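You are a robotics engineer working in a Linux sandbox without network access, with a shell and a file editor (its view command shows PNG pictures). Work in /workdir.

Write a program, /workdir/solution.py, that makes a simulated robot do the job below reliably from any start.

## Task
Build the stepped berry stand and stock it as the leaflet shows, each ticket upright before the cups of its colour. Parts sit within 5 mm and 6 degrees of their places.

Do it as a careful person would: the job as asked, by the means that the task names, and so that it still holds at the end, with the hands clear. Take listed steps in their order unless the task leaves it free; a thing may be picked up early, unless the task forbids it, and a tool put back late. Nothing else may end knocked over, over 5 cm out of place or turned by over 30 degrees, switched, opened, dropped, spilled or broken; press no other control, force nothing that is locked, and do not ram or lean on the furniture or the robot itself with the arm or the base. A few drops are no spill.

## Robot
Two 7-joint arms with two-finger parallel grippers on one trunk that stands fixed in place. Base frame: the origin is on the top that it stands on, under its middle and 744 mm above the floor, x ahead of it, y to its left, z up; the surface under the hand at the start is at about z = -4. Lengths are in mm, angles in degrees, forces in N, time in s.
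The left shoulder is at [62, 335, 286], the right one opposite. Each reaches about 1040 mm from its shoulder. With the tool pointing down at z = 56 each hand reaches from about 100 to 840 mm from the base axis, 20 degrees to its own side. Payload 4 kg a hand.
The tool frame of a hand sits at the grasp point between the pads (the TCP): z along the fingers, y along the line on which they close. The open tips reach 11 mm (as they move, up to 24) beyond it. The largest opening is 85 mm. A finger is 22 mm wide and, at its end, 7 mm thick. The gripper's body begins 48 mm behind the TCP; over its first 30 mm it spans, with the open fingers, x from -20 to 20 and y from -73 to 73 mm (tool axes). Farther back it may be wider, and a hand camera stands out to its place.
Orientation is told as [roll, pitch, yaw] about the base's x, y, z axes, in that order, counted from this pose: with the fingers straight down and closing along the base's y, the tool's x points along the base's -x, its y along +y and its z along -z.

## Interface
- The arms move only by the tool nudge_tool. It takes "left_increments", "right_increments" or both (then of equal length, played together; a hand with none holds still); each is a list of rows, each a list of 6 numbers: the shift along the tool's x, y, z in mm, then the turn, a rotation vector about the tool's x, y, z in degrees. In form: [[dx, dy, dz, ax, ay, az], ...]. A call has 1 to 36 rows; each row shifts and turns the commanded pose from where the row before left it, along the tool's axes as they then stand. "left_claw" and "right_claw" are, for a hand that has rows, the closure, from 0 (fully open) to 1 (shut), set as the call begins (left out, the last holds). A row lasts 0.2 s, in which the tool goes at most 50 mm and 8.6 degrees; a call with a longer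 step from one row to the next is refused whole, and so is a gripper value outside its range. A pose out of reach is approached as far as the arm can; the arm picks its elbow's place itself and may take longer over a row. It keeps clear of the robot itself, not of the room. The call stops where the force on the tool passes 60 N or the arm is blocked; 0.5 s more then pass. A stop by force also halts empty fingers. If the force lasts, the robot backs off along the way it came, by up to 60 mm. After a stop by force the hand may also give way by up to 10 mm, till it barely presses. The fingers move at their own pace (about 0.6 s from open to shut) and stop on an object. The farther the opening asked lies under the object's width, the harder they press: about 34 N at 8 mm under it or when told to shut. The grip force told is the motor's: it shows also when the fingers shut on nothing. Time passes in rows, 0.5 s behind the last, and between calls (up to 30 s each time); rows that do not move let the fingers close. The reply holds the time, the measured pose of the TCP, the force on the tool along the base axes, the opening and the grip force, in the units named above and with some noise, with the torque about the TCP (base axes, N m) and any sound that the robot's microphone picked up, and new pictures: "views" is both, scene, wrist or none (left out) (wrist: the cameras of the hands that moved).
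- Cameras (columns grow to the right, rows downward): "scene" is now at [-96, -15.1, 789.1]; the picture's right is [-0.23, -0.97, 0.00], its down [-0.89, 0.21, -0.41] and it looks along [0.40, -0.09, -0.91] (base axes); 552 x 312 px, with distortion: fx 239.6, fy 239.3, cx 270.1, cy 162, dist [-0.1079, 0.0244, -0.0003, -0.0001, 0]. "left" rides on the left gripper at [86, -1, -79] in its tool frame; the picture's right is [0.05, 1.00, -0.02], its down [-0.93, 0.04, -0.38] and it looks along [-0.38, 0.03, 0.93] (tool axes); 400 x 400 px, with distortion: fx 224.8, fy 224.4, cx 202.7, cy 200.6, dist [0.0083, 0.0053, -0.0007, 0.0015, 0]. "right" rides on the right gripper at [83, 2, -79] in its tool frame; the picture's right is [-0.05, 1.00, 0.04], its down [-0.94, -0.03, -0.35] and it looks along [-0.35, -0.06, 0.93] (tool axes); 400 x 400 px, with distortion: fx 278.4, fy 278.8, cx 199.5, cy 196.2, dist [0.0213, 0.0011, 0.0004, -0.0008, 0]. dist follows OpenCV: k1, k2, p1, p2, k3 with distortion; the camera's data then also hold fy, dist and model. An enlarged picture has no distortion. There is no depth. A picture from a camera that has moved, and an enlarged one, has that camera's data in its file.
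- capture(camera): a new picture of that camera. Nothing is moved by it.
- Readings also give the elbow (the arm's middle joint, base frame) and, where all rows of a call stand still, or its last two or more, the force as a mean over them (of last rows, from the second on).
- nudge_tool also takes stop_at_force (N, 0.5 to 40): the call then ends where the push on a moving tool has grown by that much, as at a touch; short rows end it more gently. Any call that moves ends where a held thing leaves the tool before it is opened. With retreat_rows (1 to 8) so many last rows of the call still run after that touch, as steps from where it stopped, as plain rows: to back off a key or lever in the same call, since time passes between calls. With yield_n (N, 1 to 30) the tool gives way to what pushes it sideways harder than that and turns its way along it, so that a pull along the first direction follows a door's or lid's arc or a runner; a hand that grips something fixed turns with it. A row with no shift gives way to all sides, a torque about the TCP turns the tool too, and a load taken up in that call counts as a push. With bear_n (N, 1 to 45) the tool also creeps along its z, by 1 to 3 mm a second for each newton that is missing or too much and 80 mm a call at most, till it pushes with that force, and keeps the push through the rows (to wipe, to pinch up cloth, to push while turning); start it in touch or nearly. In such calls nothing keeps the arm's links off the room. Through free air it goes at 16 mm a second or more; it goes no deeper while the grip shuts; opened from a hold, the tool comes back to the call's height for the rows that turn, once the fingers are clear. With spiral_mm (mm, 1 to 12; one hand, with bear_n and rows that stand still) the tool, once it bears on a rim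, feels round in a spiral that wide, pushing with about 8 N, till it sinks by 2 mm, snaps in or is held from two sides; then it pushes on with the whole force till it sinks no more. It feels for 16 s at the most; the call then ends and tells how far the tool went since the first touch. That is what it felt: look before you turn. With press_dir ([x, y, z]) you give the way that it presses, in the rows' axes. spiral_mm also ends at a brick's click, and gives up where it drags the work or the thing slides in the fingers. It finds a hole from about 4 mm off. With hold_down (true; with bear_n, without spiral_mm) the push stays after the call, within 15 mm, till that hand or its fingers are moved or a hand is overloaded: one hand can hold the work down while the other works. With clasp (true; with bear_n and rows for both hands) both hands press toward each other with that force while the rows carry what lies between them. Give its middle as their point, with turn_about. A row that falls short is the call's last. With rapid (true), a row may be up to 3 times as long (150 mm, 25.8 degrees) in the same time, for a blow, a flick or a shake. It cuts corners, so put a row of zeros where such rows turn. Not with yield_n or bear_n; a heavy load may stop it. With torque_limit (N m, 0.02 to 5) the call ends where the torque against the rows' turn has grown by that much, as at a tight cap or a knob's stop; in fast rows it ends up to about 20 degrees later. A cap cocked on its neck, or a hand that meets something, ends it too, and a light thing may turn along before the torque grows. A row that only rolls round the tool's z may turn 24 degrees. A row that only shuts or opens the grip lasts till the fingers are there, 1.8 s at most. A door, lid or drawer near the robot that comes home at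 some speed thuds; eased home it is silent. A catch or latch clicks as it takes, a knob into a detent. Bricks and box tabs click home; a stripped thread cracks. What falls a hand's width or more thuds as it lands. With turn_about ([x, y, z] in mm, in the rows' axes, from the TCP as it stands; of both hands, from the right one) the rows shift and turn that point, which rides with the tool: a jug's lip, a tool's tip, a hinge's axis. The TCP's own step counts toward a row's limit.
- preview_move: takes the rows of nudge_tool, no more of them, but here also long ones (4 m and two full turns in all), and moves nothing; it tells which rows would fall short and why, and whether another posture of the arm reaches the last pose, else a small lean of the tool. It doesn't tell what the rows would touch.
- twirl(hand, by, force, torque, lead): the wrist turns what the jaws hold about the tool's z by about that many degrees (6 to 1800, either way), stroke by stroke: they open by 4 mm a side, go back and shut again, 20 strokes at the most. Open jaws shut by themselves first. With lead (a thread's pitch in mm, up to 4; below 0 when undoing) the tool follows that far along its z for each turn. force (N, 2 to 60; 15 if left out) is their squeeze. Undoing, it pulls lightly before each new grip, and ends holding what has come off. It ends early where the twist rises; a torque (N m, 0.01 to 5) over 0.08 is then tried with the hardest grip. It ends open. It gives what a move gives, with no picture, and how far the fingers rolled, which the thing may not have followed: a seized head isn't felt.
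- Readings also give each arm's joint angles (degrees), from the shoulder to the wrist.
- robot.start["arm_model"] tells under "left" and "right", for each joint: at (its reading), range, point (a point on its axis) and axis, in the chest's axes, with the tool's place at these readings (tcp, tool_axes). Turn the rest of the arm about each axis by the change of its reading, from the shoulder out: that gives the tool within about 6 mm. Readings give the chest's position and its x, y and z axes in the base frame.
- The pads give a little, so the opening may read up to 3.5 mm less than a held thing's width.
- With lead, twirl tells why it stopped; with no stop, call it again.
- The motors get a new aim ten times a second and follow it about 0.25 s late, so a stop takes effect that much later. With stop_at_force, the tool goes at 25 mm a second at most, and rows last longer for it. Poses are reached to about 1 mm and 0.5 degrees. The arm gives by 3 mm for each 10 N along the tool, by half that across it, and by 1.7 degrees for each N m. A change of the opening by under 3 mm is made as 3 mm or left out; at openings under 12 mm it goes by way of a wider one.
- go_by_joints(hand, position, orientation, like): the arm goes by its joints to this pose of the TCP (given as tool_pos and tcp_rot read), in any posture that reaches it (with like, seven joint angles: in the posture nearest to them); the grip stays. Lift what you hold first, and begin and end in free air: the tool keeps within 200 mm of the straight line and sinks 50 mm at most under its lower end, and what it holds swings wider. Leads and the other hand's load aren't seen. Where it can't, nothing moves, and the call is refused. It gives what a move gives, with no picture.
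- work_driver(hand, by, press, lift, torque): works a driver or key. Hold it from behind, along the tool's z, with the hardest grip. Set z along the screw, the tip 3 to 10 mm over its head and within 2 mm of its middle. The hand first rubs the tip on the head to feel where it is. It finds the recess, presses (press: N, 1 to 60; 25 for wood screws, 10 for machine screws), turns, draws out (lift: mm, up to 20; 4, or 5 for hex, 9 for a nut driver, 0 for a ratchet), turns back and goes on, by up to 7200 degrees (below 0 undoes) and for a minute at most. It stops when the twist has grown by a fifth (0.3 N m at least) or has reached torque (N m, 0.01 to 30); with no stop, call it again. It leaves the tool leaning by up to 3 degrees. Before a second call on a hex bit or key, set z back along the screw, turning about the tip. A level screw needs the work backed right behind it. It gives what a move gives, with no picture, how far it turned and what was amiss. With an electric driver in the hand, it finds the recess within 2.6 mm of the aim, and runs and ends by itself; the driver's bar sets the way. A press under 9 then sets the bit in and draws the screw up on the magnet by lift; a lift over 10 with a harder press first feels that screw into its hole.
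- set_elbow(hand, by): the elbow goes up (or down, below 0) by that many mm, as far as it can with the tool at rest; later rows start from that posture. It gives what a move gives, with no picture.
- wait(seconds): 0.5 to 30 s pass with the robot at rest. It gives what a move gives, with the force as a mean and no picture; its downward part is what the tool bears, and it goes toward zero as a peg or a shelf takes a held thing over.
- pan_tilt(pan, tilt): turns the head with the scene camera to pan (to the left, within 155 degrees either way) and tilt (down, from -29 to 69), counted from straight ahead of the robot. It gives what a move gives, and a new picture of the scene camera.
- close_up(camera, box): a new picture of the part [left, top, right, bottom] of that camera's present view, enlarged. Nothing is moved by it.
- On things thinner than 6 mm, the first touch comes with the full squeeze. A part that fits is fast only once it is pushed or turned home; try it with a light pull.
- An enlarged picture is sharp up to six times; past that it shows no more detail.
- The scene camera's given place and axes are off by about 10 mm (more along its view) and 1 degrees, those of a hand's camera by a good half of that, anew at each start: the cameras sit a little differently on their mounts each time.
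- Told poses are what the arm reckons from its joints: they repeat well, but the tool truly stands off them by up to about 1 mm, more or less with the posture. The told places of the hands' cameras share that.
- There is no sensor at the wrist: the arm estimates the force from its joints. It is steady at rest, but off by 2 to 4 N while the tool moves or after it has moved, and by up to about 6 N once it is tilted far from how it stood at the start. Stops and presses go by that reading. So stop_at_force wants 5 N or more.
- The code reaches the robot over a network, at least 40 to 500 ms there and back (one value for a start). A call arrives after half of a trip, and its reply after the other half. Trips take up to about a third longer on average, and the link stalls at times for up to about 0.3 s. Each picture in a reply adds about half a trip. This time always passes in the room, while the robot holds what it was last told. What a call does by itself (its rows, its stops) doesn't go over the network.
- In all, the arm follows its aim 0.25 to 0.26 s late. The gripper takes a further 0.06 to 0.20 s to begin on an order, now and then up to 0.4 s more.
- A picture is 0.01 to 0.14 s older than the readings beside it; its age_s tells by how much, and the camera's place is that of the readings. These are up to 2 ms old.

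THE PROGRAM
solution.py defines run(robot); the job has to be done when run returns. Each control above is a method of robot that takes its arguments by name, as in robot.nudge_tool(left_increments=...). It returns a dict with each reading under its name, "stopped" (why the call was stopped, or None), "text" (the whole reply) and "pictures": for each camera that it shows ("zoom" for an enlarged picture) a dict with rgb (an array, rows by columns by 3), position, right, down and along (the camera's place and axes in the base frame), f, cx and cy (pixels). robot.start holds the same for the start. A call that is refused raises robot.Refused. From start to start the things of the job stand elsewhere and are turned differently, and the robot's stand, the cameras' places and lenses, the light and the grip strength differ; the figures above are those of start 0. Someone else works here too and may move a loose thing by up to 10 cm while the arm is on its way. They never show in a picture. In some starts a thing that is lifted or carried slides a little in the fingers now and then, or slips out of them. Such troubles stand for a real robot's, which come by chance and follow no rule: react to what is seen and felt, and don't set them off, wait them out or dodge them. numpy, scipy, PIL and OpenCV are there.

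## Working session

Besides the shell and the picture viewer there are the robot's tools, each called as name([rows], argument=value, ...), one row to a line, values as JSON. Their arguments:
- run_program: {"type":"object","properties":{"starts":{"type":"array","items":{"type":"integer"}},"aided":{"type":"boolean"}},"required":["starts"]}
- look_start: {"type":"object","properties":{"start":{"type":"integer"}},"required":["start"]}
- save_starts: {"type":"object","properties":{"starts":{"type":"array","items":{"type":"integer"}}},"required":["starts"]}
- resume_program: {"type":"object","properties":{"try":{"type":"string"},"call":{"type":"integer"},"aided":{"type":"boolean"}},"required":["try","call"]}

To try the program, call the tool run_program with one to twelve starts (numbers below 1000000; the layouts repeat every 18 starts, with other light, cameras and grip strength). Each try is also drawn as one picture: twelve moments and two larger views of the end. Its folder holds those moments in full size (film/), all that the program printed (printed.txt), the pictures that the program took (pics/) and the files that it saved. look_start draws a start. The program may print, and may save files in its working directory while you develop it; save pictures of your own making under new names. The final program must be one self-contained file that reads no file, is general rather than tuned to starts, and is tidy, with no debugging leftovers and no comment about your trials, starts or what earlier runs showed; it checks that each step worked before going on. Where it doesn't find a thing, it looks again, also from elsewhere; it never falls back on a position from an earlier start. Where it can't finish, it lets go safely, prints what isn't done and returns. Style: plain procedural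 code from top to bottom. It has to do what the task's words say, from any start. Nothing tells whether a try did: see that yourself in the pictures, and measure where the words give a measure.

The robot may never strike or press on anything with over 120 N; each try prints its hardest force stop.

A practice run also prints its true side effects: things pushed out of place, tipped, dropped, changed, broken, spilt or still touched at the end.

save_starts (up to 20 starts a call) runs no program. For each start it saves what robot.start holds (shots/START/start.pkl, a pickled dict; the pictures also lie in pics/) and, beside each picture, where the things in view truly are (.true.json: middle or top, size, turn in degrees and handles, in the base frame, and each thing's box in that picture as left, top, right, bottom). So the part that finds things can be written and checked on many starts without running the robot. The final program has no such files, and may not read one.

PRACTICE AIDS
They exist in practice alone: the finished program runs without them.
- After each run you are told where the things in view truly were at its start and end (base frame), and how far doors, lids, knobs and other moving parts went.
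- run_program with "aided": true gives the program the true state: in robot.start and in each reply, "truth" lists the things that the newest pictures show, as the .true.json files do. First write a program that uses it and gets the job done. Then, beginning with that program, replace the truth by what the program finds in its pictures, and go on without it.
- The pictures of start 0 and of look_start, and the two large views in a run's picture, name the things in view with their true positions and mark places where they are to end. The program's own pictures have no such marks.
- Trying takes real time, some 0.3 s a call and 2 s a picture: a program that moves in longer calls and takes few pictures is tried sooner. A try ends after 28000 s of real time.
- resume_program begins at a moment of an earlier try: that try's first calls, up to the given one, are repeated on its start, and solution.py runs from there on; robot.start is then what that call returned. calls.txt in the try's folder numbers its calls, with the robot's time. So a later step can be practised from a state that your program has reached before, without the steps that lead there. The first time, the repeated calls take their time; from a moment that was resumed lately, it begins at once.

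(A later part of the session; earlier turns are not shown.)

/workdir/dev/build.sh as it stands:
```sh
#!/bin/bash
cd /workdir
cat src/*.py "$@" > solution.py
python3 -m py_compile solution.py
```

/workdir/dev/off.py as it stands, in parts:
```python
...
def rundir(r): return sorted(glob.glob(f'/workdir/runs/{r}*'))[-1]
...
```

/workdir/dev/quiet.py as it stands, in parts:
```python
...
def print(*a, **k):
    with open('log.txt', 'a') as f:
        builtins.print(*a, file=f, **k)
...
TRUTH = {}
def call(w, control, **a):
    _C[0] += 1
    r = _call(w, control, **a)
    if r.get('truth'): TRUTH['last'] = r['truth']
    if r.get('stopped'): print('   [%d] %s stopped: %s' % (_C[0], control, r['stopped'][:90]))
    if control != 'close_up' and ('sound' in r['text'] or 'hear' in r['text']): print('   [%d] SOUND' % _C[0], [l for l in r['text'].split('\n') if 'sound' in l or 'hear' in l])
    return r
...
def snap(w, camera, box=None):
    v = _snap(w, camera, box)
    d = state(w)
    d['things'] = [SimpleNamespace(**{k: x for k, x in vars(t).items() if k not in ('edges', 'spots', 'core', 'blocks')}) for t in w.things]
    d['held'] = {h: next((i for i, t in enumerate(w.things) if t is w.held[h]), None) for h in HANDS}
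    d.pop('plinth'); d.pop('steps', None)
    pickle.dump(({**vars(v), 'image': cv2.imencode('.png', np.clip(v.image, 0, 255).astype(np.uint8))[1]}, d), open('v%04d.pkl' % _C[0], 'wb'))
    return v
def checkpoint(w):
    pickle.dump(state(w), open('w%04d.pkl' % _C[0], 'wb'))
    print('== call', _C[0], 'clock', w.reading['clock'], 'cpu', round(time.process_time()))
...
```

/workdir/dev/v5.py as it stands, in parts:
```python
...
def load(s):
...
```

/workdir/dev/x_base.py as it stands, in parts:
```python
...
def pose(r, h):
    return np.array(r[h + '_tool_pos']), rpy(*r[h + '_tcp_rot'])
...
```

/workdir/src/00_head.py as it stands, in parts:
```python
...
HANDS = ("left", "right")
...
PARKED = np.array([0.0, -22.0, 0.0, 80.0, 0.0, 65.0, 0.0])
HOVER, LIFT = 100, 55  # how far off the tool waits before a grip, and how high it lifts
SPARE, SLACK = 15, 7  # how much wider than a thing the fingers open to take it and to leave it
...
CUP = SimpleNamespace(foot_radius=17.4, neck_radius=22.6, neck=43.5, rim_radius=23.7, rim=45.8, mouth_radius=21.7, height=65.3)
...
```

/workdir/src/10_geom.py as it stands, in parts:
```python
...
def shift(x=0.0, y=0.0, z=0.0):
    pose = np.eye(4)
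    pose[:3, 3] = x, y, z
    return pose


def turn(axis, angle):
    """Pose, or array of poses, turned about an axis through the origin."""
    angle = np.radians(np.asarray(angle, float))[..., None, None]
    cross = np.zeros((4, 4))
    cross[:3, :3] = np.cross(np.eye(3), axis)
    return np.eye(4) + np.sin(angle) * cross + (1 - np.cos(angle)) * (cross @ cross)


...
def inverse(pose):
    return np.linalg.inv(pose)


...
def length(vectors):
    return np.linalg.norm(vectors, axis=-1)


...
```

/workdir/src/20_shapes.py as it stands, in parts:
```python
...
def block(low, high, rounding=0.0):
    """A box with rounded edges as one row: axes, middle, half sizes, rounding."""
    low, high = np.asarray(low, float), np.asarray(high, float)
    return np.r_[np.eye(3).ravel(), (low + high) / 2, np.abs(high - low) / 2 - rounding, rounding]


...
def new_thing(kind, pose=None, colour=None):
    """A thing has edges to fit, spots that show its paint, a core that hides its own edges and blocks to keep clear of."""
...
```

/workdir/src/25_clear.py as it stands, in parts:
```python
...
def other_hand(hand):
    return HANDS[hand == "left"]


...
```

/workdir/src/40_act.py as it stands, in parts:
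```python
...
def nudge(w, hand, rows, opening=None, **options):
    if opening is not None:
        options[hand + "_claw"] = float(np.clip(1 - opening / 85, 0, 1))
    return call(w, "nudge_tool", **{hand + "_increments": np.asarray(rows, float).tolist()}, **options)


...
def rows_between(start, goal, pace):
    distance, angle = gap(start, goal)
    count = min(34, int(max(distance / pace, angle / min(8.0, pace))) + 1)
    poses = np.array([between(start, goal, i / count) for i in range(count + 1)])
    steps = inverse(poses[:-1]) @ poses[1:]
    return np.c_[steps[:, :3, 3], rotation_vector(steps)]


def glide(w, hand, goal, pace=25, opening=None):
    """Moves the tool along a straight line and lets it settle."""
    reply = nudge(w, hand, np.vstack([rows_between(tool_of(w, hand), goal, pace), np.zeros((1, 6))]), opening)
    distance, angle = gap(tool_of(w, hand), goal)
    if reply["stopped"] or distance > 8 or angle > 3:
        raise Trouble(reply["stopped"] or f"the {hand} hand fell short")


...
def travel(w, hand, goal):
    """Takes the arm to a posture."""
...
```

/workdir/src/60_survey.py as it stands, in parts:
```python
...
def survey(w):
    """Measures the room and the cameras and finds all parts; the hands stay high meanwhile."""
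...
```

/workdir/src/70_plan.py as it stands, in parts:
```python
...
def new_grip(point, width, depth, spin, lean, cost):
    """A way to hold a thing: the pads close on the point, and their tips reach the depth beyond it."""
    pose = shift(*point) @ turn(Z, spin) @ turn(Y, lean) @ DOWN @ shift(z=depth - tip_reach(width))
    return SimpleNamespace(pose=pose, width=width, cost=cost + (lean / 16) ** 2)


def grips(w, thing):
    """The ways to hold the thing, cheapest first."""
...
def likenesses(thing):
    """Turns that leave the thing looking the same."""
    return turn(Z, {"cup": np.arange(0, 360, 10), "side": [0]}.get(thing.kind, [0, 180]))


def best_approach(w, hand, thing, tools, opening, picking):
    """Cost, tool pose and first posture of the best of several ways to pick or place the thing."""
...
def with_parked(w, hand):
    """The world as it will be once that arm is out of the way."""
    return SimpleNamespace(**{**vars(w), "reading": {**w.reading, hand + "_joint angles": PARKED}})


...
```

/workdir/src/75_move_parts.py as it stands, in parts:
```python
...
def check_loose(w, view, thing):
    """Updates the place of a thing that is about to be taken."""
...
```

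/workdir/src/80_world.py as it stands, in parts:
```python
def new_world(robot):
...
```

View /workdir/pics/a.png

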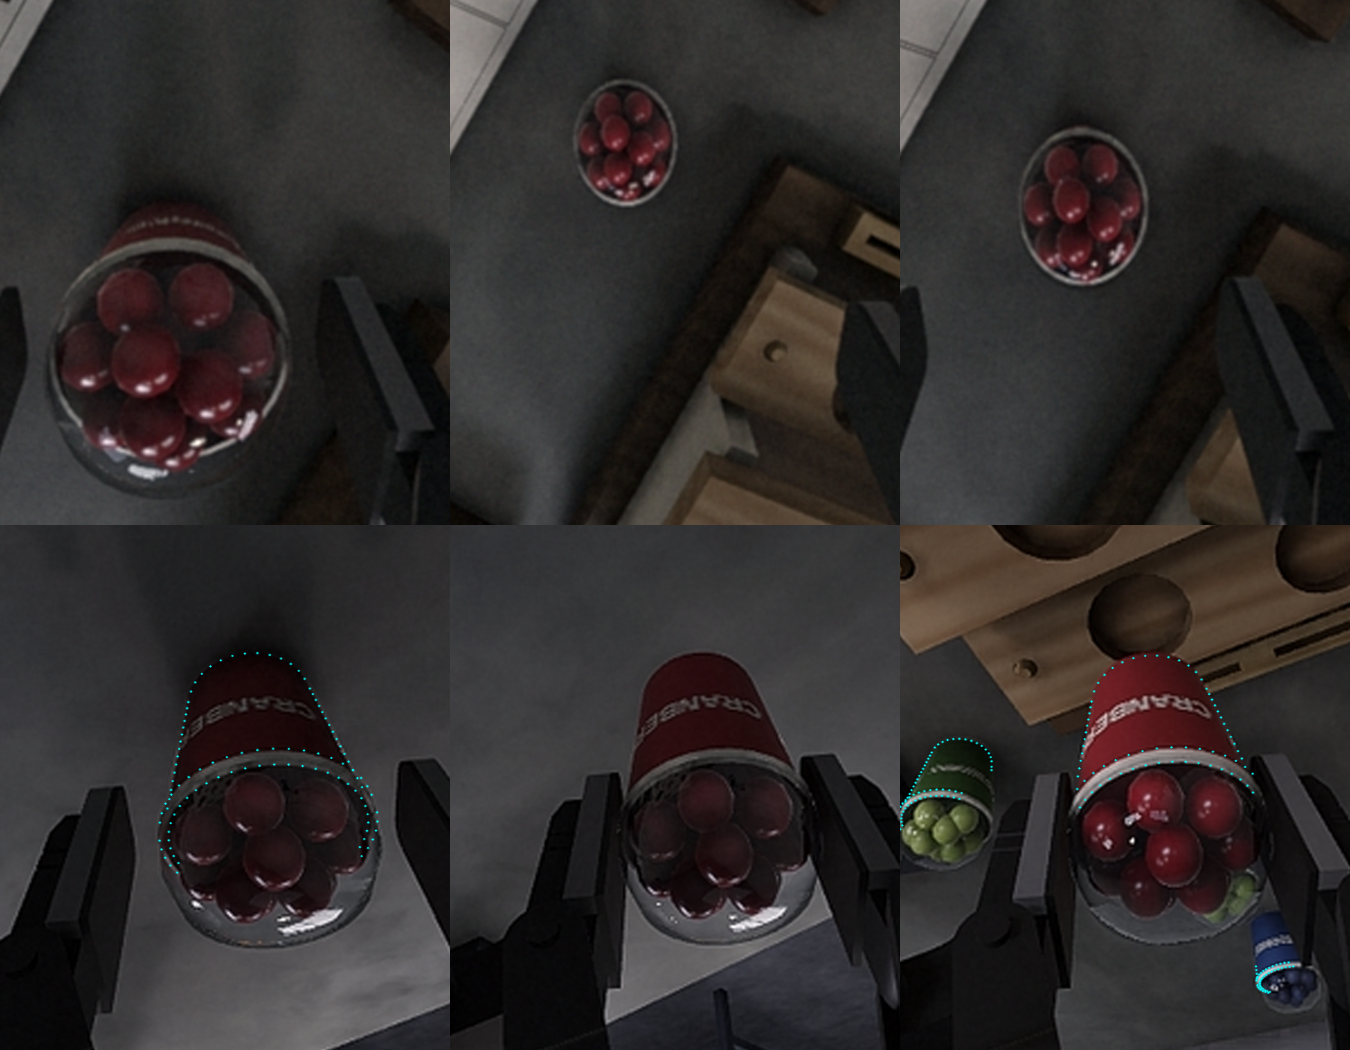

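```bash
cd /workdir && cat > dev/x_cup.py <<'E'
def run(robot):
    w = new_world(robot)
    survey(w)
    checkpoint(w)
    cups = [t for t in w.things if t.kind == 'cup' and t.pose is not None]
    def sf(hand, o):
        r = nudge(w, hand, np.zeros((3, 6)), o)
        return r
    for hand in HANDS:
        out=[]
        for o in (60, 47, 44, 41, 60, 45, 60, 44, 60, 43, 60, 42, 85):
            r = sf(hand, o); out.append('%d:%.1f/%.1f' % (o, r[hand + '_width'] - o, r[hand + '_grip_force']))
        print('empty', hand, *out)
    for i, thing in enumerate(cups):
        try:
            g = grips(w, thing)[0]
            if i >= 6: g = new_grip(w.scale * (CUP.rim - 1) * Z, g.width, 26, 0, 0, 0)
            opts = [(best_approach(with_parked(w, other_hand(h)), h, thing, thing.pose @ likenesses(thing) @ g.pose, g.width + SPARE, True), h) for h in HANDS]
            (c, tool, joints), hand = min(opts, key=lambda o: o[0][0])
            if tool is None: continue
            grip = inverse(thing.pose) @ tool
            travel(w, other_hand(hand), PARKED); travel(w, hand, joints)
            check_loose(w, snap(w, hand), thing)
            glide(w, hand, thing.pose @ grip, 10, g.width + SPARE)
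            snap(w, hand)
            tr = min((t for t in TRUTH['last'] if 'cup' in t['name'][-3:]), key=lambda t: length(np.array(t['centre'][:2]) - thing.pose[:2, 3]))
            print('CUP', i, hand, round(g.width, 1), tr['name'], tr['centre'], tr.get('size'))
            out = []
            if i % 2 == 0:
                for k in (-1, 0, 1, 2, 3, 4, 5, 6, 7, 8, 10):
                    r = sf(hand, g.width - k)
                    out.append('%d:%.1f/%.1f' % (k, r[hand + '_width'] - g.width, r[hand + '_grip_force']))
                    if r['stopped']: break
                    sf(hand, g.width + SPARE)
            else:
                for k in np.arange(-6, 14, 3.1) + i // 2:
                    r = sf(hand, g.width - k)
                    out.append('%.1f:%.1f/%.1f' % (k, r[hand + '_width'] - g.width, r[hand + '_grip_force']))
                    if r['stopped']: break
            print('  ', 'direct' if i % 2 == 0 else 'steps', *out)
            snap(w, hand)
            sf(hand, g.width + SPARE)
            glide(w, hand, tool @ shift(z=-HOVER), 20)
        except Trouble as t:
            print('T', t)
E
dev/build.sh dev/quiet.py dev/x_cup.py
```

```text
(no output)
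```

run_program(starts=[1,4,6], aided=true)

```text
start 1: the program ran to its end; ended at 421 s after 264 calls; force stops 0; side effects: bs cranberry0 broken; bs cranberry1 broken; bs cranberry2 broken; bs blueberry1 broken; bs blueberry2 broken; bs gooseberry0 broken; picture: runs/012_start1/film.png
truly, at the start (base frame, mm): grooved plinth middle [323.0, -140.0, 7.0], turned 13.0 degrees; stepped side middle [459.0, 112.0, 51.0], turned 94.0 degrees; stepped side middle [506.0, 116.0, 51.0], turned 94.0 degrees; cup tread middle [131.0, 145.0, -3.0], turned -84.0 degrees; cup tread middle [270.0, 125.0, -3.0], turned -66.0 degrees; cup tread middle [366.0, 202.0, -3.0], turned -78.0 degrees; cranberry cup middle [541.0, -188.0, 22.0], turned 81.0 degrees; cranberry cup middle [433.0, -444.0, 22.0], turned 171.0 degrees; cranberry cup middle [228.0, -596.0, 22.0], turned -173.0 degrees; cranberry ticket middle [536.0, -380.0, 14.0], turned -85.0 degrees; blueberry cup middle [272.0, -333.0, 22.0], turned 169.0 degrees; blueberry cup middle [320.0, -533.0, 22.0], turned -99.0 degrees; blueberry cup middle [625.0, -427.0, 22.0], turned 10.0 degrees; blueberry ticket middle [530.0, -310.0, 14.0], turned 95.0 degrees; gooseberry cup middle [442.0, -379.0, 22.0], turned -29.0 degrees; gooseberry cup middle [282.0, -401.0, 22.0], turned 88.0 degrees
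truly, at the end (base frame, mm): grooved plinth middle [323.0, -140.0, 7.0], turned 13.0 degrees; stepped side middle [459.0, 112.0, 51.0], turned 94.0 degrees; stepped side middle [506.0, 116.0, 51.0], turned 94.0 degrees; cup tread middle [131.0, 145.0, -3.0], turned -84.0 degrees; cup tread middle [270.0, 125.0, -3.0], turned -66.0 degrees; cup tread middle [366.0, 202.0, -3.0], turned -78.0 degrees; cranberry cup middle [541.0, -188.0, 22.0], turned 81.0 degrees; cranberry cup middle [432.0, -444.0, 22.0], turned 172.0 degrees; cranberry cup middle [229.0, -596.0, 22.0], turned -171.0 degrees; cranberry ticket middle [536.0, -380.0, 14.0], turned -85.0 degrees; blueberry cup middle [324.0, -350.0, 22.0], turned 169.0 degrees; blueberry cup middle [320.0, -535.0, 22.0], turned -97.0 degrees; blueberry cup middle [625.0, -427.0, 22.0], turned 10.0 degrees; blueberry ticket middle [530.0, -310.0, 14.0], turned 95.0 degrees; gooseberry cup middle [442.0, -379.0, 22.0], turned -29.0 degrees; gooseberry cup middle [282.0, -401.0, 22.0], turned 88.0 degrees

start 4: the program ran to its end; ended at 633 s after 317 calls; force stops 0; side effects: bs cranberry1 broken; bs blueberry2 broken; bs gooseberry0 broken; picture: runs/012_start4/film.png
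truly, at the start (base frame, mm): grooved plinth middle [350.0, -39.0, 9.0], turned -80.0 degrees; stepped side middle [487.0, 297.0, 57.0], turned 81.0 degrees; stepped side middle [538.0, 289.0, 57.0], turned 81.0 degrees; cup tread middle [72.0, 213.0, -2.0], turned -178.0 degrees; cup tread middle [304.0, 300.0, -2.0], turned -89.0 degrees; cup tread middle [382.0, 333.0, -2.0], turned -88.0 degrees; cranberry cup middle [360.0, -263.0, 26.0], turned 150.0 degrees; cranberry cup middle [428.0, -342.0, 26.0], turned -64.0 degrees; cranberry cup middle [331.0, -486.0, 26.0], turned 69.0 degrees; cranberry ticket middle [509.0, -314.0, 16.0], turned -83.0 degrees; blueberry cup middle [448.0, -473.0, 26.0], turned -64.0 degrees; blueberry cup middle [122.0, -191.0, 26.0], turned -145.0 degrees; blueberry cup middle [565.0, -249.0, 26.0], turned -153.0 degrees; blueberry ticket middle [499.0, -238.0, 17.0], turned -83.0 degrees; gooseberry cup middle [111.0, 14.0, 26.0], turned -54.0 degrees; gooseberry cup middle [330.0, -375.0, 26.0], turned -143.0 degrees
truly, at the end (base frame, mm): grooved plinth middle [350.0, -39.0, 9.0], turned -80.0 degrees; stepped side middle [487.0, 297.0, 57.0], turned 81.0 degrees; stepped side middle [538.0, 289.0, 57.0], turned 81.0 degrees; cup tread middle [72.0, 213.0, -2.0], turned -178.0 degrees; cup tread middle [304.0, 300.0, -2.0], turned -89.0 degrees; cup tread middle [382.0, 333.0, -2.0], turned -88.0 degrees; cranberry cup middle [359.0, -263.0, 26.0], turned 150.0 degrees; cranberry cup middle [428.0, -342.0, 26.0], turned -64.0 degrees; cranberry cup middle [331.0, -486.0, 26.0], turned 70.0 degrees; cranberry ticket middle [509.0, -314.0, 16.0], turned -83.0 degrees; blueberry cup middle [448.0, -472.0, 26.0], turned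 -64.0 degrees; blueberry cup middle [122.0, -191.0, 26.0], turned -145.0 degrees; blueberry cup middle [566.0, -248.0, 26.0], turned -153.0 degrees; blueberry ticket middle [499.0, -238.0, 17.0], turned -83.0 degrees; gooseberry cup middle [111.0, 15.0, 26.0], turned -54.0 degrees; gooseberry cup middle [330.0, -375.0, 26.0], turned -143.0 degrees

start 6: the program ran to its end; ended at 369 s after 227 calls; force stops 0; side effects: bs cranberry0 broken; bs cranberry2 broken; bs blueberry0 broken; bs blueberry2 broken; bs gooseberry0 broken; bs gooseberry1 broken; picture: runs/012_start6/film.png
truly, at the start (base frame, mm): grooved plinth middle [263.0, 53.0, 14.0], turned -94.0 degrees; stepped side middle [441.0, 205.0, 59.0], turned 88.0 degrees; stepped side middle [490.0, 204.0, 59.0], turned 88.0 degrees; cup tread middle [171.0, 457.0, 3.0], turned 90.0 degrees; cup tread middle [294.0, 359.0, 3.0], turned -89.0 degrees; cup tread middle [391.0, 361.0, 3.0], turned -99.0 degrees; cranberry cup middle [194.0, -277.0, 29.0], turned -80.0 degrees; cranberry cup middle [338.0, -446.0, 29.0], turned 23.0 degrees; cranberry cup middle [559.0, -266.0, 29.0], turned 162.0 degrees; cranberry ticket middle [406.0, -256.0, 20.0], turned -93.0 degrees; blueberry cup middle [226.0, -165.0, 29.0], turned -106.0 degrees; blueberry cup middle [-10.0, -194.0, 29.0], turned 32.0 degrees; blueberry cup middle [430.0, -64.0, 29.0], turned -80.0 degrees; blueberry ticket middle [410.0, -184.0, 21.0], turned -93.0 degrees; gooseberry cup middle [342.0, -383.0, 29.0], turned 162.0 degrees; gooseberry cup middle [101.0, -166.0, 29.0], turned 80.0 degrees
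truly, at the end (base frame, mm): grooved plinth middle [263.0, 53.0, 14.0], turned -94.0 degrees; stepped side middle [441.0, 205.0, 59.0], turned 88.0 degrees; stepped side middle [490.0, 204.0, 59.0], turned 88.0 degrees; cup tread middle [171.0, 457.0, 3.0], turned 90.0 degrees; cup tread middle [294.0, 359.0, 3.0], turned -89.0 degrees; cup tread middle [391.0, 361.0, 3.0], turned -99.0 degrees; cranberry cup middle [194.0, -277.0, 29.0], turned -80.0 degrees; cranberry cup middle [338.0, -446.0, 29.0], turned 23.0 degrees; cranberry cup middle [558.0, -266.0, 29.0], turned 163.0 degrees; cranberry ticket middle [406.0, -256.0, 20.0], turned -93.0 degrees; blueberry cup middle [226.0, -165.0, 29.0], turned -106.0 degrees; blueberry cup middle [-10.0, -194.0, 29.0], turned 32.0 degrees; blueberry cup middle [430.0, -64.0, 29.0], turned -81.0 degrees; blueberry ticket middle [410.0, -184.0, 21.0], turned -93.0 degrees; gooseberry cup middle [342.0, -383.0, 29.0], turned 162.0 degrees; gooseberry cup middle [100.0, -167.0, 29.0], turned 80.0 degrees
```

```bash
cd /workdir && for s in 1 4 6; do echo "### $s"; grep -v 'loose\|calibrated\|leaflet\|tread' runs/012_start$s/log.txt | sed 's/nudge_tool stopped.*held thing left.*/LEFT/' | cut -c1-220; done
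```

```text
### 1
== call 66 clock 116.1 cpu 18
empty left 60:0.4/0.1 47:0.2/0.1 44:0.4/0.3 41:0.2/0.4 60:0.0/0.0 45:0.2/0.2 60:0.0/0.1 44:0.0/0.1 60:0.0/0.0 43:0.2/0.0 60:0.0/0.1 42:0.0/0.4 85:0.2/0.0
empty right 60:0.4/0.2 47:0.2/0.1 44:0.0/0.1 41:-0.2/0.0 60:0.0/0.1 45:0.2/0.1 60:0.0/0.5 44:0.0/0.0 60:0.0/0.2 43:0.2/0.1 60:0.0/0.1 42:0.0/0.0 85:0.2/0.0
CUP 0 right 45.0 cranberry cup [433.0, -444.0, 22.0] [45.0, 44.0, 62.0]
   [118] LEFT
   direct -1:1.4/0.0 0:0.2/0.1 1:-0.6/0.0 2:-1.4/0.7 3:-4.2/3.9 4:-5.0/4.5 5:-4.6/3.3 6:-5.0/4.1 7:-6.6/5.1 8:-7.4/4.7 10:-9.8/0.0
CUP 1 right 45.0 gooseberry cup [442.0, -379.0, 22.0] [45.0, 44.0, 62.0]
   steps -6.0:6.6/0.0 -2.9:3.4/0.3 0.2:0.2/0.0 3.3:-3.0/2.4 6.4:-6.2/5.1 9.5:-8.6/6.9 12.6:-11.8/7.6
CUP 2 right 45.0 blueberry cup [320.0, -533.0, 22.0] [45.0, 44.0, 62.0]
   [162] LEFT
   direct -1:1.8/0.0 0:-0.2/0.1 1:-0.6/0.0 2:-1.4/1.0 3:-3.8/3.8 4:-3.8/3.5 5:-4.2/4.1 6:-6.2/5.8 7:-5.8/4.4 8:-7.0/5.6 10:-9.4/0.1
CUP 3 right 45.0 cranberry cup [541.0, -188.0, 22.0] [45.0, 44.0, 62.0]
   steps -5.0:5.4/0.2 -1.9:2.2/0.1 1.2:-0.6/0.2 4.3:-4.6/4.6 7.4:-7.0/6.2 10.5:-10.2/7.0 13.6:-12.2/7.8
  green cup 0.0T the green cup is not where it was
CUP 5 right 45.0 blueberry cup [625.0, -427.0, 22.0] [45.0, 44.0, 62.0]
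   steps -4.0:3.8/0.1 -0.9:1.0/0.2 2.2:-1.8/0.7 5.3:-5.0/5.1 8.4:-8.2/6.1 11.5:-10.6/7.0 14.6:-14.6/8.2
CUP 6 right 45.0 cranberry cup [228.0, -596.0, 22.0] [45.0, 44.0, 62.0]
   direct -1:1.0/0.1 0:-0.2/0.0 1:-1.0/0.1 2:-1.8/0.7 3:-3.0/1.0 4:-3.4/1.8 5:-5.8/6.0 6:-5.4/3.2 7:-7.8/6.2 8:-7.8/4.6 10:-9.0/6.5
CUP 8 left 45.0 blueberry cup [324.0, -350.0, 22.0] [45.0, 44.0, 62.0]
   direct -1:1.0/0.1 0:0.2/0.0 1:-1.0/0.6 2:-1.8/0.0 3:-3.0/0.0 4:-3.8/0.0 5:-5.0/0.1 6:-5.8/1.0 7:-7.0/0.1 8:-8.2/0.1 10:-9.8/0.1
### 4
  side 0.85looked [430.66 218.35  -7.94] []
== call 69 clock 154.0 cpu 26
empty left 60:0.5/0.1 47:0.3/0.1 44:0.4/0.0 41:0.3/0.1 60:0.5/0.0 45:0.1/0.1 60:0.5/0.0 44:0.4/0.1 60:0.5/0.0 43:0.2/0.0 60:0.5/0.1 42:0.5/0.0 85:0.2/0.1
empty right 60:0.0/0.1 47:0.3/0.1 44:-0.1/0.1 41:0.3/0.0 60:0.0/0.1 45:0.1/0.1 60:0.0/0.1 44:-0.1/0.1 60:0.0/0.1 43:0.2/0.0 60:0.0/0.1 42:0.0/0.0 85:0.2/0.1
CUP 0 right 49.8 cranberry cup [331.0, -486.0, 26.0] [50.0, 49.0, 69.0]
   direct -1:1.3/0.0 0:0.6/0.1 1:-0.6/0.1 2:-1.3/0.6 3:-2.3/2.9 4:-2.5/6.4 5:-3.0/6.1 6:-3.5/9.4 7:-3.5/11.7 8:-4.2/18.2 10:-4.2/22.1
CUP 1 right 49.8 gooseberry cup [330.0, -375.0, 26.0] [50.0, 49.0, 69.0]
   steps -6.0:6.1/0.0 -2.9:3.5/0.2 0.2:0.1/0.1 3.3:-2.3/4.2 6.4:-3.5/12.8 9.5:-3.7/20.3 12.6:-5.9/30.9
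CUP 2 right 49.8 blueberry cup [448.0, -473.0, 26.0] [50.0, 49.0, 69.0]
   direct -1:1.3/0.0 0:0.6/0.1 1:-0.6/0.2 2:-1.1/0.9 3:-1.8/3.7 4:-2.3/5.1 5:-2.5/8.8 6:-3.0/11.2 7:-3.5/14.2 8:-3.7/17.2 10:-4.9/22.3
CUP 3 right 49.8 cranberry cup [428.0, -342.0, 26.0] [50.0, 49.0, 69.0]
   steps -5.0:4.7/0.1 -1.9:1.8/0.1 1.2:-0.6/0.9 4.3:-1.8/5.0 7.4:-3.5/16.5 10.5:-6.6/18.3 13.6:-8.5/20.1
CUP 4 left 49.8 gooseberry cup [330.0, -375.0, 26.0] [50.0, 49.0, 69.0]
   direct -1:1.3/0.0 0:0.6/0.1 1:-0.6/0.2 2:-1.1/0.9 3:-1.3/3.3 4:-1.8/5.7 5:-2.3/7.2 6:-2.5/10.7 7:-3.0/14.5 8:-3.5/17.9 10:-3.7/25.3
CUP 5 right 49.8 blueberry cup [565.0, -249.0, 26.0] [50.0, 49.0, 69.0]
   steps -4.0:3.7/0.0 -0.9:1.1/0.1 2.2:-1.1/2.1 5.3:-3.0/10.2 8.4:-3.5/19.1 11.5:-5.4/22.5 14.6:-7.1/32.7
CUP 6 left 49.8 cranberry cup [360.0, -263.0, 26.0] [50.0, 49.0, 69.0]
   direct -1:0.6/0.1 0:-0.1/0.0 1:-0.1/0.1 2:-1.3/1.8 3:-1.8/2.7 4:-2.3/4.5 5:-2.5/6.0 6:-3.0/9.5 7:-3.5/13.7 8:-3.7/16.7 10:-4.2/21.8
CUP 7 right 49.8 gooseberry cup [111.0, 14.0, 26.0] [50.0, 49.0, 69.0]
   steps -3.0:3.5/0.0 0.1:0.1/0.0 3.2:-2.3/5.5 6.3:-3.5/13.2 9.4:-3.7/20.6 12.5:-7.3/22.1 15.6:-9.0/31.1
CUP 8 left 49.8 blueberry cup [122.0, -191.0, 26.0] [50.0, 49.0, 69.0]
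   direct -1:1.3/0.1 0:0.1/0.1 1:-0.6/0.1 2:-1.1/1.2 3:-1.8/3.6 4:-2.3/5.7 5:-2.5/6.9 6:-3.0/9.3 7:-3.5/14.0 8:-3.7/16.6 10:-4.2/21.3
### 6
== call 66 clock 125.2 cpu 22
empty left 60:0.5/0.1 47:0.2/0.1 44:0.5/0.1 41:0.2/0.0 60:0.5/0.1 45:0.2/0.0 60:0.5/0.1 44:0.5/0.1 60:0.5/0.1 43:0.2/0.0 60:0.5/0.1 42:0.5/0.1 85:-0.2/0.1
empty right 60:0.0/0.1 47:0.2/0.1 44:0.0/0.1 41:0.2/0.1 60:0.0/0.0 45:0.2/0.0 60:0.0/0.0 44:0.0/0.0 60:0.0/0.0 43:0.2/0.2 60:0.0/0.1 42:0.0/0.1 85:0.2/0.1
CUP 0 right 46.4 cranberry cup [559.0, -266.0, 29.0] [46.0, 46.0, 64.0]
   [110] LEFT
   direct -1:0.8/0.0 0:-0.4/0.0 1:-1.2/0.2 2:-1.9/1.2 3:-2.4/1.5 4:-3.6/0.0
CUP 1 right 46.4 gooseberry cup [342.0, -383.0, 29.0] [46.0, 46.0, 64.0]
   steps -6.0:6.4/0.1 -2.9:3.1/0.0 0.2:0.4/0.0 3.3:-2.9/3.2 6.4:-6.4/7.2 9.5:-8.4/7.4 12.6:-12.4/8.5
T no clear way for the left arm
CUP 3 left 46.4 cranberry cup [194.0, -277.0, 29.0] [46.0, 46.0, 64.0]
   steps -5.0:5.6/0.0 -1.9:1.6/0.0 1.2:-1.2/0.9 4.3:-4.9/5.4 7.4:-6.9/6.4 10.5:-9.9/7.8 13.6:-12.9/8.9
CUP 4 left 46.4 gooseberry cup [101.0, -166.0, 29.0] [46.0, 46.0, 64.0]
   direct -1:1.1/0.0 0:0.4/0.0 1:-0.9/0.1 2:-1.2/0.3 3:-3.2/5.2 4:-2.9/3.4 5:-4.9/6.5 6:-5.2/6.5 7:-5.2/6.7 8:-6.4/7.3 10:-7.9/7.8
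CUP 5 left 46.4 blueberry cup [430.0, -64.0, 29.0] [46.0, 46.0, 64.0]
   [188] LEFT
   steps -4.0:3.6/0.0 -0.9:0.8/0.1 2.2:-1.9/0.8 5.3:-5.6/6.3 8.4:-7.2/7.6 11.5:-11.2/9.4 14.6:-13.9/0.1
T go_by_joints was refused: it found no way there; nothing moved
CUP 7 right 46.4 cranberry cup [558.0, -266.0, 29.0] [46.0, 46.0, 64.0]
   [205] LEFT
   steps -3.0:2.8/0.0 0.1:0.1/0.0 3.2:-2.4/1.9 6.3:-5.9/6.7 9.4:-8.9/8.7 12.5:-11.9/0.0
CUP 8 left 46.4 blueberry cup [226.0, -165.0, 29.0] [46.0, 46.0, 64.0]
   [224] LEFT
   direct -1:0.8/0.0 0:0.1/0.1 1:-0.9/0.5 2:-1.6/0.9 3:-1.9/0.1
```

```bash
cd /workdir && cat > dev/x_truth.py <<'E'
COL={'cran':'red','blue':'blue','goos':'green'}
def from_truth(t):
    k=t['name'].split()[-1]
    return new_thing(k,shift(*t['centre'][:2],t['foot_top_z'][0])@turn(Z,t['yaw']),COL.get(t['name'][:4]))
def truth_world(robot):
    w = new_world(robot)
    tr = robot.start['truth']
    w.things = [from_truth(t) for t in tr]
    w.plinth = w.things[0]
    w.table = w.plinth.pose[2, 3]
    w.scale = max(tr[0]['size']) / 288
    w.room['x'] = block([560, -900, 0], [900, 900, 280])
    return w
def true_of(w, hand, thing):
    tr = call(w, 'capture', camera=hand)['truth']
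    return min((t for t in tr if t['name'].endswith(thing.kind)), key=lambda t: length(np.array(t['centre'][:2]) - thing.pose[:2, 3]))
E
cat > dev/x_cup.py <<'E'
def run(robot):
    w = truth_world(robot)
    cups = [t for t in w.things if t.kind == 'cup' and 100 < t.pose[0, 3] < 470]
    def sf(hand, o):
        return nudge(w, hand, np.zeros((3, 6)), o)
    hand = 'right'
    out=[]
    for o in (0, 30, 3, 85):
        r = sf(hand, o); out.append('%d:%.1f/%.1f' % (o, r[hand + '_width'] - o, r[hand + '_grip_force']))
    print('empty', hand, *out, 'scale', w.scale)
    travel(w, 'left', PARKED)
    i = 0
    for thing in cups:
        try:
            g = grips(w, thing)[0]
            c, tool, joints = best_approach(w, hand, thing, thing.pose @ likenesses(thing) @ g.pose, g.width + SPARE, True)
            if tool is None or i > 3: continue
            travel(w, hand, joints)
            t = true_of(w, hand, thing)
            if i == 0: print(t)
            tool[:2, 3] = t['centre'][:2]
            glide(w, hand, tool, 10, g.width + SPARE)
            k = (2.4, 3.0, 3.6, 4.2)[i]; i += 1
            print('CUP', k, round(g.width, 1), t['name'], t['centre'], t['size'])
            for rep in range(3):
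                out = []
                sf(hand, g.width - k + 3.1)
                r = sf(hand, g.width - k)
                for j in range(5):
                    out.append('%.1f/%.1f' % (r[hand + '_width'] - g.width, r[hand + '_grip_force']))
                    r = call(w, 'wait', seconds=0.5)
                if rep == 0:
                    snap(w, hand, [100, 160, 320, 380])
                    nudge(w, hand, rows_between(tool, shift(z=40) @ tool, 8))
                    t = true_of(w, hand, thing)
                    out += ['lifted', t['centre'], t['size'], round(w.reading[hand + '_width'] - g.width, 1), w.reading[hand + '_grip_force']]
                    nudge(w, hand, rows_between(shift(z=40) @ tool, tool, 8))
                print('  ', *out)
                sf(hand, g.width + 8)
            glide(w, hand, tool @ shift(z=-HOVER), 20)
        except Trouble as t:
            print('T', t)
E
dev/build.sh dev/quiet.py dev/x_truth.py dev/x_cup.py; python3 - <<'E'
from dev.off import *
for r in ('012_start4','012_start6'):
    w=SimpleNamespace(**pickle.load(open(sorted(glob.glob(rundir(r)+'/w*.pkl'))[0],'rb')))
    print([(t.name,t.pose[:2,3].round().tolist()) for t in w.things if t.kind=='cup'])
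E
```

```text
(no output)
```

run_program(starts=[0,1,3,5,6], aided=true)

```text
start 0: the program ran to its end; ended at 88 s after 47 calls; force stops 0; side effects: none; picture: runs/013_start0/film.png
truly, at the start (base frame, mm): grooved plinth middle [284.0, -54.0, 13.0], turned 79.0 degrees; stepped side middle [573.0, 243.0, 60.0], turned 91.0 degrees; stepped side middle [623.0, 244.0, 60.0], turned 91.0 degrees; cup tread middle [240.0, 306.0, 2.0], turned -100.0 degrees; cup tread middle [396.0, 281.0, 2.0], turned -94.0 degrees; cup tread middle [483.0, 219.0, 2.0], turned -101.0 degrees; cranberry cup middle [508.0, -92.0, 29.0], turned -59.0 degrees; cranberry cup middle [223.0, -445.0, 29.0], turned -78.0 degrees; cranberry ticket middle [434.0, -314.0, 20.0], turned -96.0 degrees; blueberry cup middle [-14.0, -230.0, 29.0], turned 25.0 degrees; blueberry cup middle [522.0, -497.0, 29.0], turned 37.0 degrees; blueberry ticket middle [426.0, -389.0, 20.0], turned 84.0 degrees; gooseberry cup middle [355.0, -320.0, 29.0], turned 167.0 degrees; gooseberry cup middle [266.0, -332.0, 29.0], turned 93.0 degrees; gooseberry cup middle [531.0, 30.0, 29.0], turned 74.0 degrees; gooseberry ticket middle [441.0, -240.0, 20.0], turned 84.0 degrees
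truly, at the end (base frame, mm): grooved plinth middle [284.0, -54.0, 13.0], turned 79.0 degrees; stepped side middle [573.0, 243.0, 60.0], turned 91.0 degrees; stepped side middle [623.0, 244.0, 60.0], turned 91.0 degrees; cup tread middle [240.0, 306.0, 2.0], turned -100.0 degrees; cup tread middle [396.0, 281.0, 2.0], turned -94.0 degrees; cup tread middle [483.0, 219.0, 2.0], turned -101.0 degrees; cranberry cup middle [179.0, -540.0, 29.0], turned 85.0 degrees; cranberry cup middle [508.0, -92.0, 29.0], turned -59.0 degrees; cranberry cup middle [223.0, -445.0, 29.0], turned -78.0 degrees; cranberry ticket middle [434.0, -314.0, 20.0], turned -96.0 degrees; blueberry cup middle [139.0, -402.0, 29.0], turned -55.0 degrees; blueberry cup middle [-14.0, -230.0, 29.0], turned 25.0 degrees; blueberry ticket middle [426.0, -389.0, 20.0], turned 84.0 degrees; gooseberry cup middle [355.0, -320.0, 29.0], turned 167.0 degrees; gooseberry cup middle [266.0, -332.0, 29.0], turned 93.0 degrees; gooseberry cup middle [531.0, 30.0, 29.0], turned 74.0 degrees

start 1: the program ran to its end; ended at 198 s after 143 calls; force stops 0; side effects: none; picture: runs/013_start1/film.png
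truly, at the start (base frame, mm): grooved plinth middle [323.0, -140.0, 7.0], turned 13.0 degrees; stepped side middle [459.0, 112.0, 51.0], turned 94.0 degrees; stepped side middle [506.0, 116.0, 51.0], turned 94.0 degrees; cup tread middle [131.0, 145.0, -3.0], turned -84.0 degrees; cup tread middle [270.0, 125.0, -3.0], turned -66.0 degrees; cup tread middle [366.0, 202.0, -3.0], turned -78.0 degrees; cranberry cup middle [541.0, -188.0, 22.0], turned 81.0 degrees; cranberry cup middle [433.0, -444.0, 22.0], turned 171.0 degrees; cranberry cup middle [228.0, -596.0, 22.0], turned -173.0 degrees; cranberry ticket middle [536.0, -380.0, 14.0], turned -85.0 degrees; blueberry cup middle [272.0, -333.0, 22.0], turned 169.0 degrees; blueberry cup middle [320.0, -533.0, 22.0], turned -99.0 degrees; blueberry cup middle [625.0, -427.0, 22.0], turned 10.0 degrees; blueberry ticket middle [530.0, -310.0, 14.0], turned 95.0 degrees; gooseberry cup middle [442.0, -379.0, 22.0], turned -29.0 degrees; gooseberry cup middle [282.0, -401.0, 22.0], turned 88.0 degrees
truly, at the end (base frame, mm): grooved plinth middle [323.0, -140.0, 7.0], turned 13.0 degrees; stepped side middle [459.0, 112.0, 51.0], turned 94.0 degrees; stepped side middle [506.0, 116.0, 51.0], turned 94.0 degrees; cup tread middle [131.0, 145.0, -3.0], turned -84.0 degrees; cup tread middle [270.0, 125.0, -3.0], turned -66.0 degrees; cup tread middle [366.0, 202.0, -3.0], turned -78.0 degrees; cranberry cup middle [541.0, -188.0, 22.0], turned 81.0 degrees; cranberry cup middle [433.0, -443.0, 22.0], turned 171.0 degrees; cranberry cup middle [228.0, -596.0, 22.0], turned -172.0 degrees; cranberry ticket middle [536.0, -380.0, 14.0], turned -85.0 degrees; blueberry cup middle [272.0, -333.0, 22.0], turned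 169.0 degrees; blueberry cup middle [320.0, -533.0, 22.0], turned -98.0 degrees; blueberry cup middle [625.0, -427.0, 22.0], turned 10.0 degrees; blueberry ticket middle [530.0, -310.0, 14.0], turned 95.0 degrees; gooseberry cup middle [442.0, -380.0, 22.0], turned -29.0 degrees; gooseberry cup middle [282.0, -401.0, 22.0], turned 88.0 degrees

start 3: the program ran to its end; ended at 225 s after 138 calls; force stops 0; side effects: bs gooseberry1 broken; picture: runs/013_start3/film.png
truly, at the start (base frame, mm): grooved plinth middle [305.0, -252.0, 14.0], turned 178.0 degrees; stepped side middle [532.0, 79.0, 63.0], turned 77.0 degrees; stepped side middle [585.0, 67.0, 63.0], turned 77.0 degrees; cup tread middle [174.0, 109.0, 2.0], turned 84.0 degrees; cup tread middle [314.0, 65.0, 2.0], turned -95.0 degrees; cup tread middle [421.0, 105.0, 2.0], turned -92.0 degrees; cranberry cup middle [-36.0, -458.0, 31.0], turned 92.0 degrees; cranberry cup middle [88.0, -450.0, 31.0], turned -148.0 degrees; cranberry cup middle [312.0, -590.0, 31.0], turned -139.0 degrees; cranberry ticket middle [399.0, -539.0, 21.0], turned -98.0 degrees; blueberry cup middle [372.0, -736.0, 31.0], turned 28.0 degrees; blueberry cup middle [84.0, -595.0, 31.0], turned -106.0 degrees; blueberry cup middle [531.0, -567.0, 31.0], turned -6.0 degrees; blueberry ticket middle [410.0, -461.0, 21.0], turned 82.0 degrees; gooseberry cup middle [219.0, -526.0, 31.0], turned 14.0 degrees; gooseberry cup middle [341.0, -461.0, 31.0], turned 49.0 degrees
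truly, at the end (base frame, mm): grooved plinth middle [305.0, -252.0, 14.0], turned 178.0 degrees; stepped side middle [532.0, 79.0, 63.0], turned 77.0 degrees; stepped side middle [585.0, 67.0, 63.0], turned 77.0 degrees; cup tread middle [174.0, 109.0, 2.0], turned 84.0 degrees; cup tread middle [314.0, 65.0, 2.0], turned -95.0 degrees; cup tread middle [421.0, 105.0, 2.0], turned -92.0 degrees; cranberry cup middle [-36.0, -458.0, 31.0], turned 92.0 degrees; cranberry cup middle [88.0, -450.0, 31.0], turned -148.0 degrees; cranberry cup middle [312.0, -590.0, 31.0], turned -139.0 degrees; cranberry ticket middle [399.0, -539.0, 21.0], turned -98.0 degrees; blueberry cup middle [372.0, -736.0, 31.0], turned 28.0 degrees; blueberry cup middle [84.0, -595.0, 31.0], turned -106.0 degrees; blueberry cup middle [531.0, -567.0, 31.0], turned -6.0 degrees; blueberry ticket middle [410.0, -461.0, 21.0], turned 82.0 degrees; gooseberry cup middle [218.0, -526.0, 31.0], turned 14.0 degrees; gooseberry cup middle [341.0, -461.0, 31.0], turned 49.0 degrees

start 5: the program ran to its end; ended at 205 s after 119 calls; force stops 0; side effects: none; picture: runs/013_start5/film.png
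truly, at the start (base frame, mm): grooved plinth middle [353.0, -22.0, 16.0], turned -77.0 degrees; stepped side middle [435.0, 386.0, 59.0], turned 91.0 degrees; stepped side middle [482.0, 387.0, 59.0], turned 91.0 degrees; cup tread middle [71.0, 203.0, 6.0], turned -170.0 degrees; cup tread middle [271.0, 281.0, 6.0], turned -79.0 degrees; cup tread middle [340.0, 320.0, 6.0], turned -77.0 degrees; cranberry cup middle [235.0, -433.0, 31.0], turned 126.0 degrees; cranberry cup middle [353.0, -447.0, 31.0], turned -79.0 degrees; cranberry cup middle [154.0, -322.0, 31.0], turned 87.0 degrees; cranberry ticket middle [519.0, -263.0, 22.0], turned -77.0 degrees; blueberry cup middle [409.0, -261.0, 31.0], turned -163.0 degrees; blueberry cup middle [628.0, -278.0, 31.0], turned 86.0 degrees; blueberry cup middle [133.0, -131.0, 31.0], turned -124.0 degrees; blueberry ticket middle [503.0, -196.0, 22.0], turned -77.0 degrees; gooseberry cup middle [330.0, -306.0, 31.0], turned 16.0 degrees; gooseberry cup middle [240.0, -220.0, 31.0], turned -133.0 degrees
truly, at the end (base frame, mm): grooved plinth middle [353.0, -22.0, 16.0], turned -77.0 degrees; stepped side middle [435.0, 386.0, 59.0], turned 91.0 degrees; stepped side middle [482.0, 387.0, 59.0], turned 91.0 degrees; cup tread middle [71.0, 203.0, 6.0], turned -170.0 degrees; cup tread middle [271.0, 281.0, 6.0], turned -79.0 degrees; cup tread middle [340.0, 320.0, 6.0], turned -77.0 degrees; cranberry cup middle [235.0, -433.0, 31.0], turned 126.0 degrees; cranberry cup middle [352.0, -447.0, 31.0], turned -79.0 degrees; cranberry cup middle [154.0, -322.0, 31.0], turned 87.0 degrees; cranberry ticket middle [519.0, -263.0, 22.0], turned -77.0 degrees; blueberry cup middle [628.0, -278.0, 31.0], turned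 86.0 degrees; blueberry cup middle [133.0, -131.0, 31.0], turned -124.0 degrees; blueberry ticket middle [503.0, -196.0, 22.0], turned -77.0 degrees; gooseberry cup middle [330.0, -306.0, 31.0], turned 16.0 degrees; gooseberry cup middle [330.0, -241.0, 31.0], turned -133.0 degrees; gooseberry cup middle [533.0, -10.0, 31.0], turned -169.0 degrees

start 6: the program ran to its end; ended at 197 s after 139 calls; force stops 0; side effects: bs blueberry0 broken; picture: runs/013_start6/film.png
truly, at the start (base frame, mm): grooved plinth middle [263.0, 53.0, 14.0], turned -94.0 degrees; stepped side middle [441.0, 205.0, 59.0], turned 88.0 degrees; stepped side middle [490.0, 204.0, 59.0], turned 88.0 degrees; cup tread middle [171.0, 457.0, 3.0], turned 90.0 degrees; cup tread middle [294.0, 359.0, 3.0], turned -89.0 degrees; cup tread middle [391.0, 361.0, 3.0], turned -99.0 degrees; cranberry cup middle [194.0, -277.0, 29.0], turned -80.0 degrees; cranberry cup middle [338.0, -446.0, 29.0], turned 23.0 degrees; cranberry cup middle [559.0, -266.0, 29.0], turned 162.0 degrees; cranberry ticket middle [406.0, -256.0, 20.0], turned -93.0 degrees; blueberry cup middle [226.0, -165.0, 29.0], turned -106.0 degrees; blueberry cup middle [-10.0, -194.0, 29.0], turned 32.0 degrees; blueberry cup middle [430.0, -64.0, 29.0], turned -80.0 degrees; blueberry ticket middle [410.0, -184.0, 21.0], turned -93.0 degrees; gooseberry cup middle [342.0, -383.0, 29.0], turned 162.0 degrees; gooseberry cup middle [101.0, -166.0, 29.0], turned 80.0 degrees
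truly, at the end (base frame, mm): grooved plinth middle [263.0, 53.0, 14.0], turned -94.0 degrees; stepped side middle [441.0, 205.0, 59.0], turned 88.0 degrees; stepped side middle [490.0, 204.0, 59.0], turned 88.0 degrees; cup tread middle [171.0, 457.0, 3.0], turned 90.0 degrees; cup tread middle [294.0, 359.0, 3.0], turned -89.0 degrees; cup tread middle [391.0, 361.0, 3.0], turned -99.0 degrees; cranberry cup middle [194.0, -277.0, 29.0], turned -80.0 degrees; cranberry cup middle [337.0, -447.0, 29.0], turned 23.0 degrees; cranberry cup middle [559.0, -266.0, 29.0], turned 162.0 degrees; cranberry ticket middle [406.0, -256.0, 20.0], turned -93.0 degrees; blueberry cup middle [226.0, -165.0, 29.0], turned -106.0 degrees; blueberry cup middle [-10.0, -194.0, 29.0], turned 32.0 degrees; blueberry cup middle [430.0, -65.0, 29.0], turned -80.0 degrees; blueberry ticket middle [410.0, -184.0, 21.0], turned -93.0 degrees; gooseberry cup middle [342.0, -284.0, 29.0], turned 163.0 degrees; gooseberry cup middle [101.0, -166.0, 29.0], turned 80.0 degrees
```

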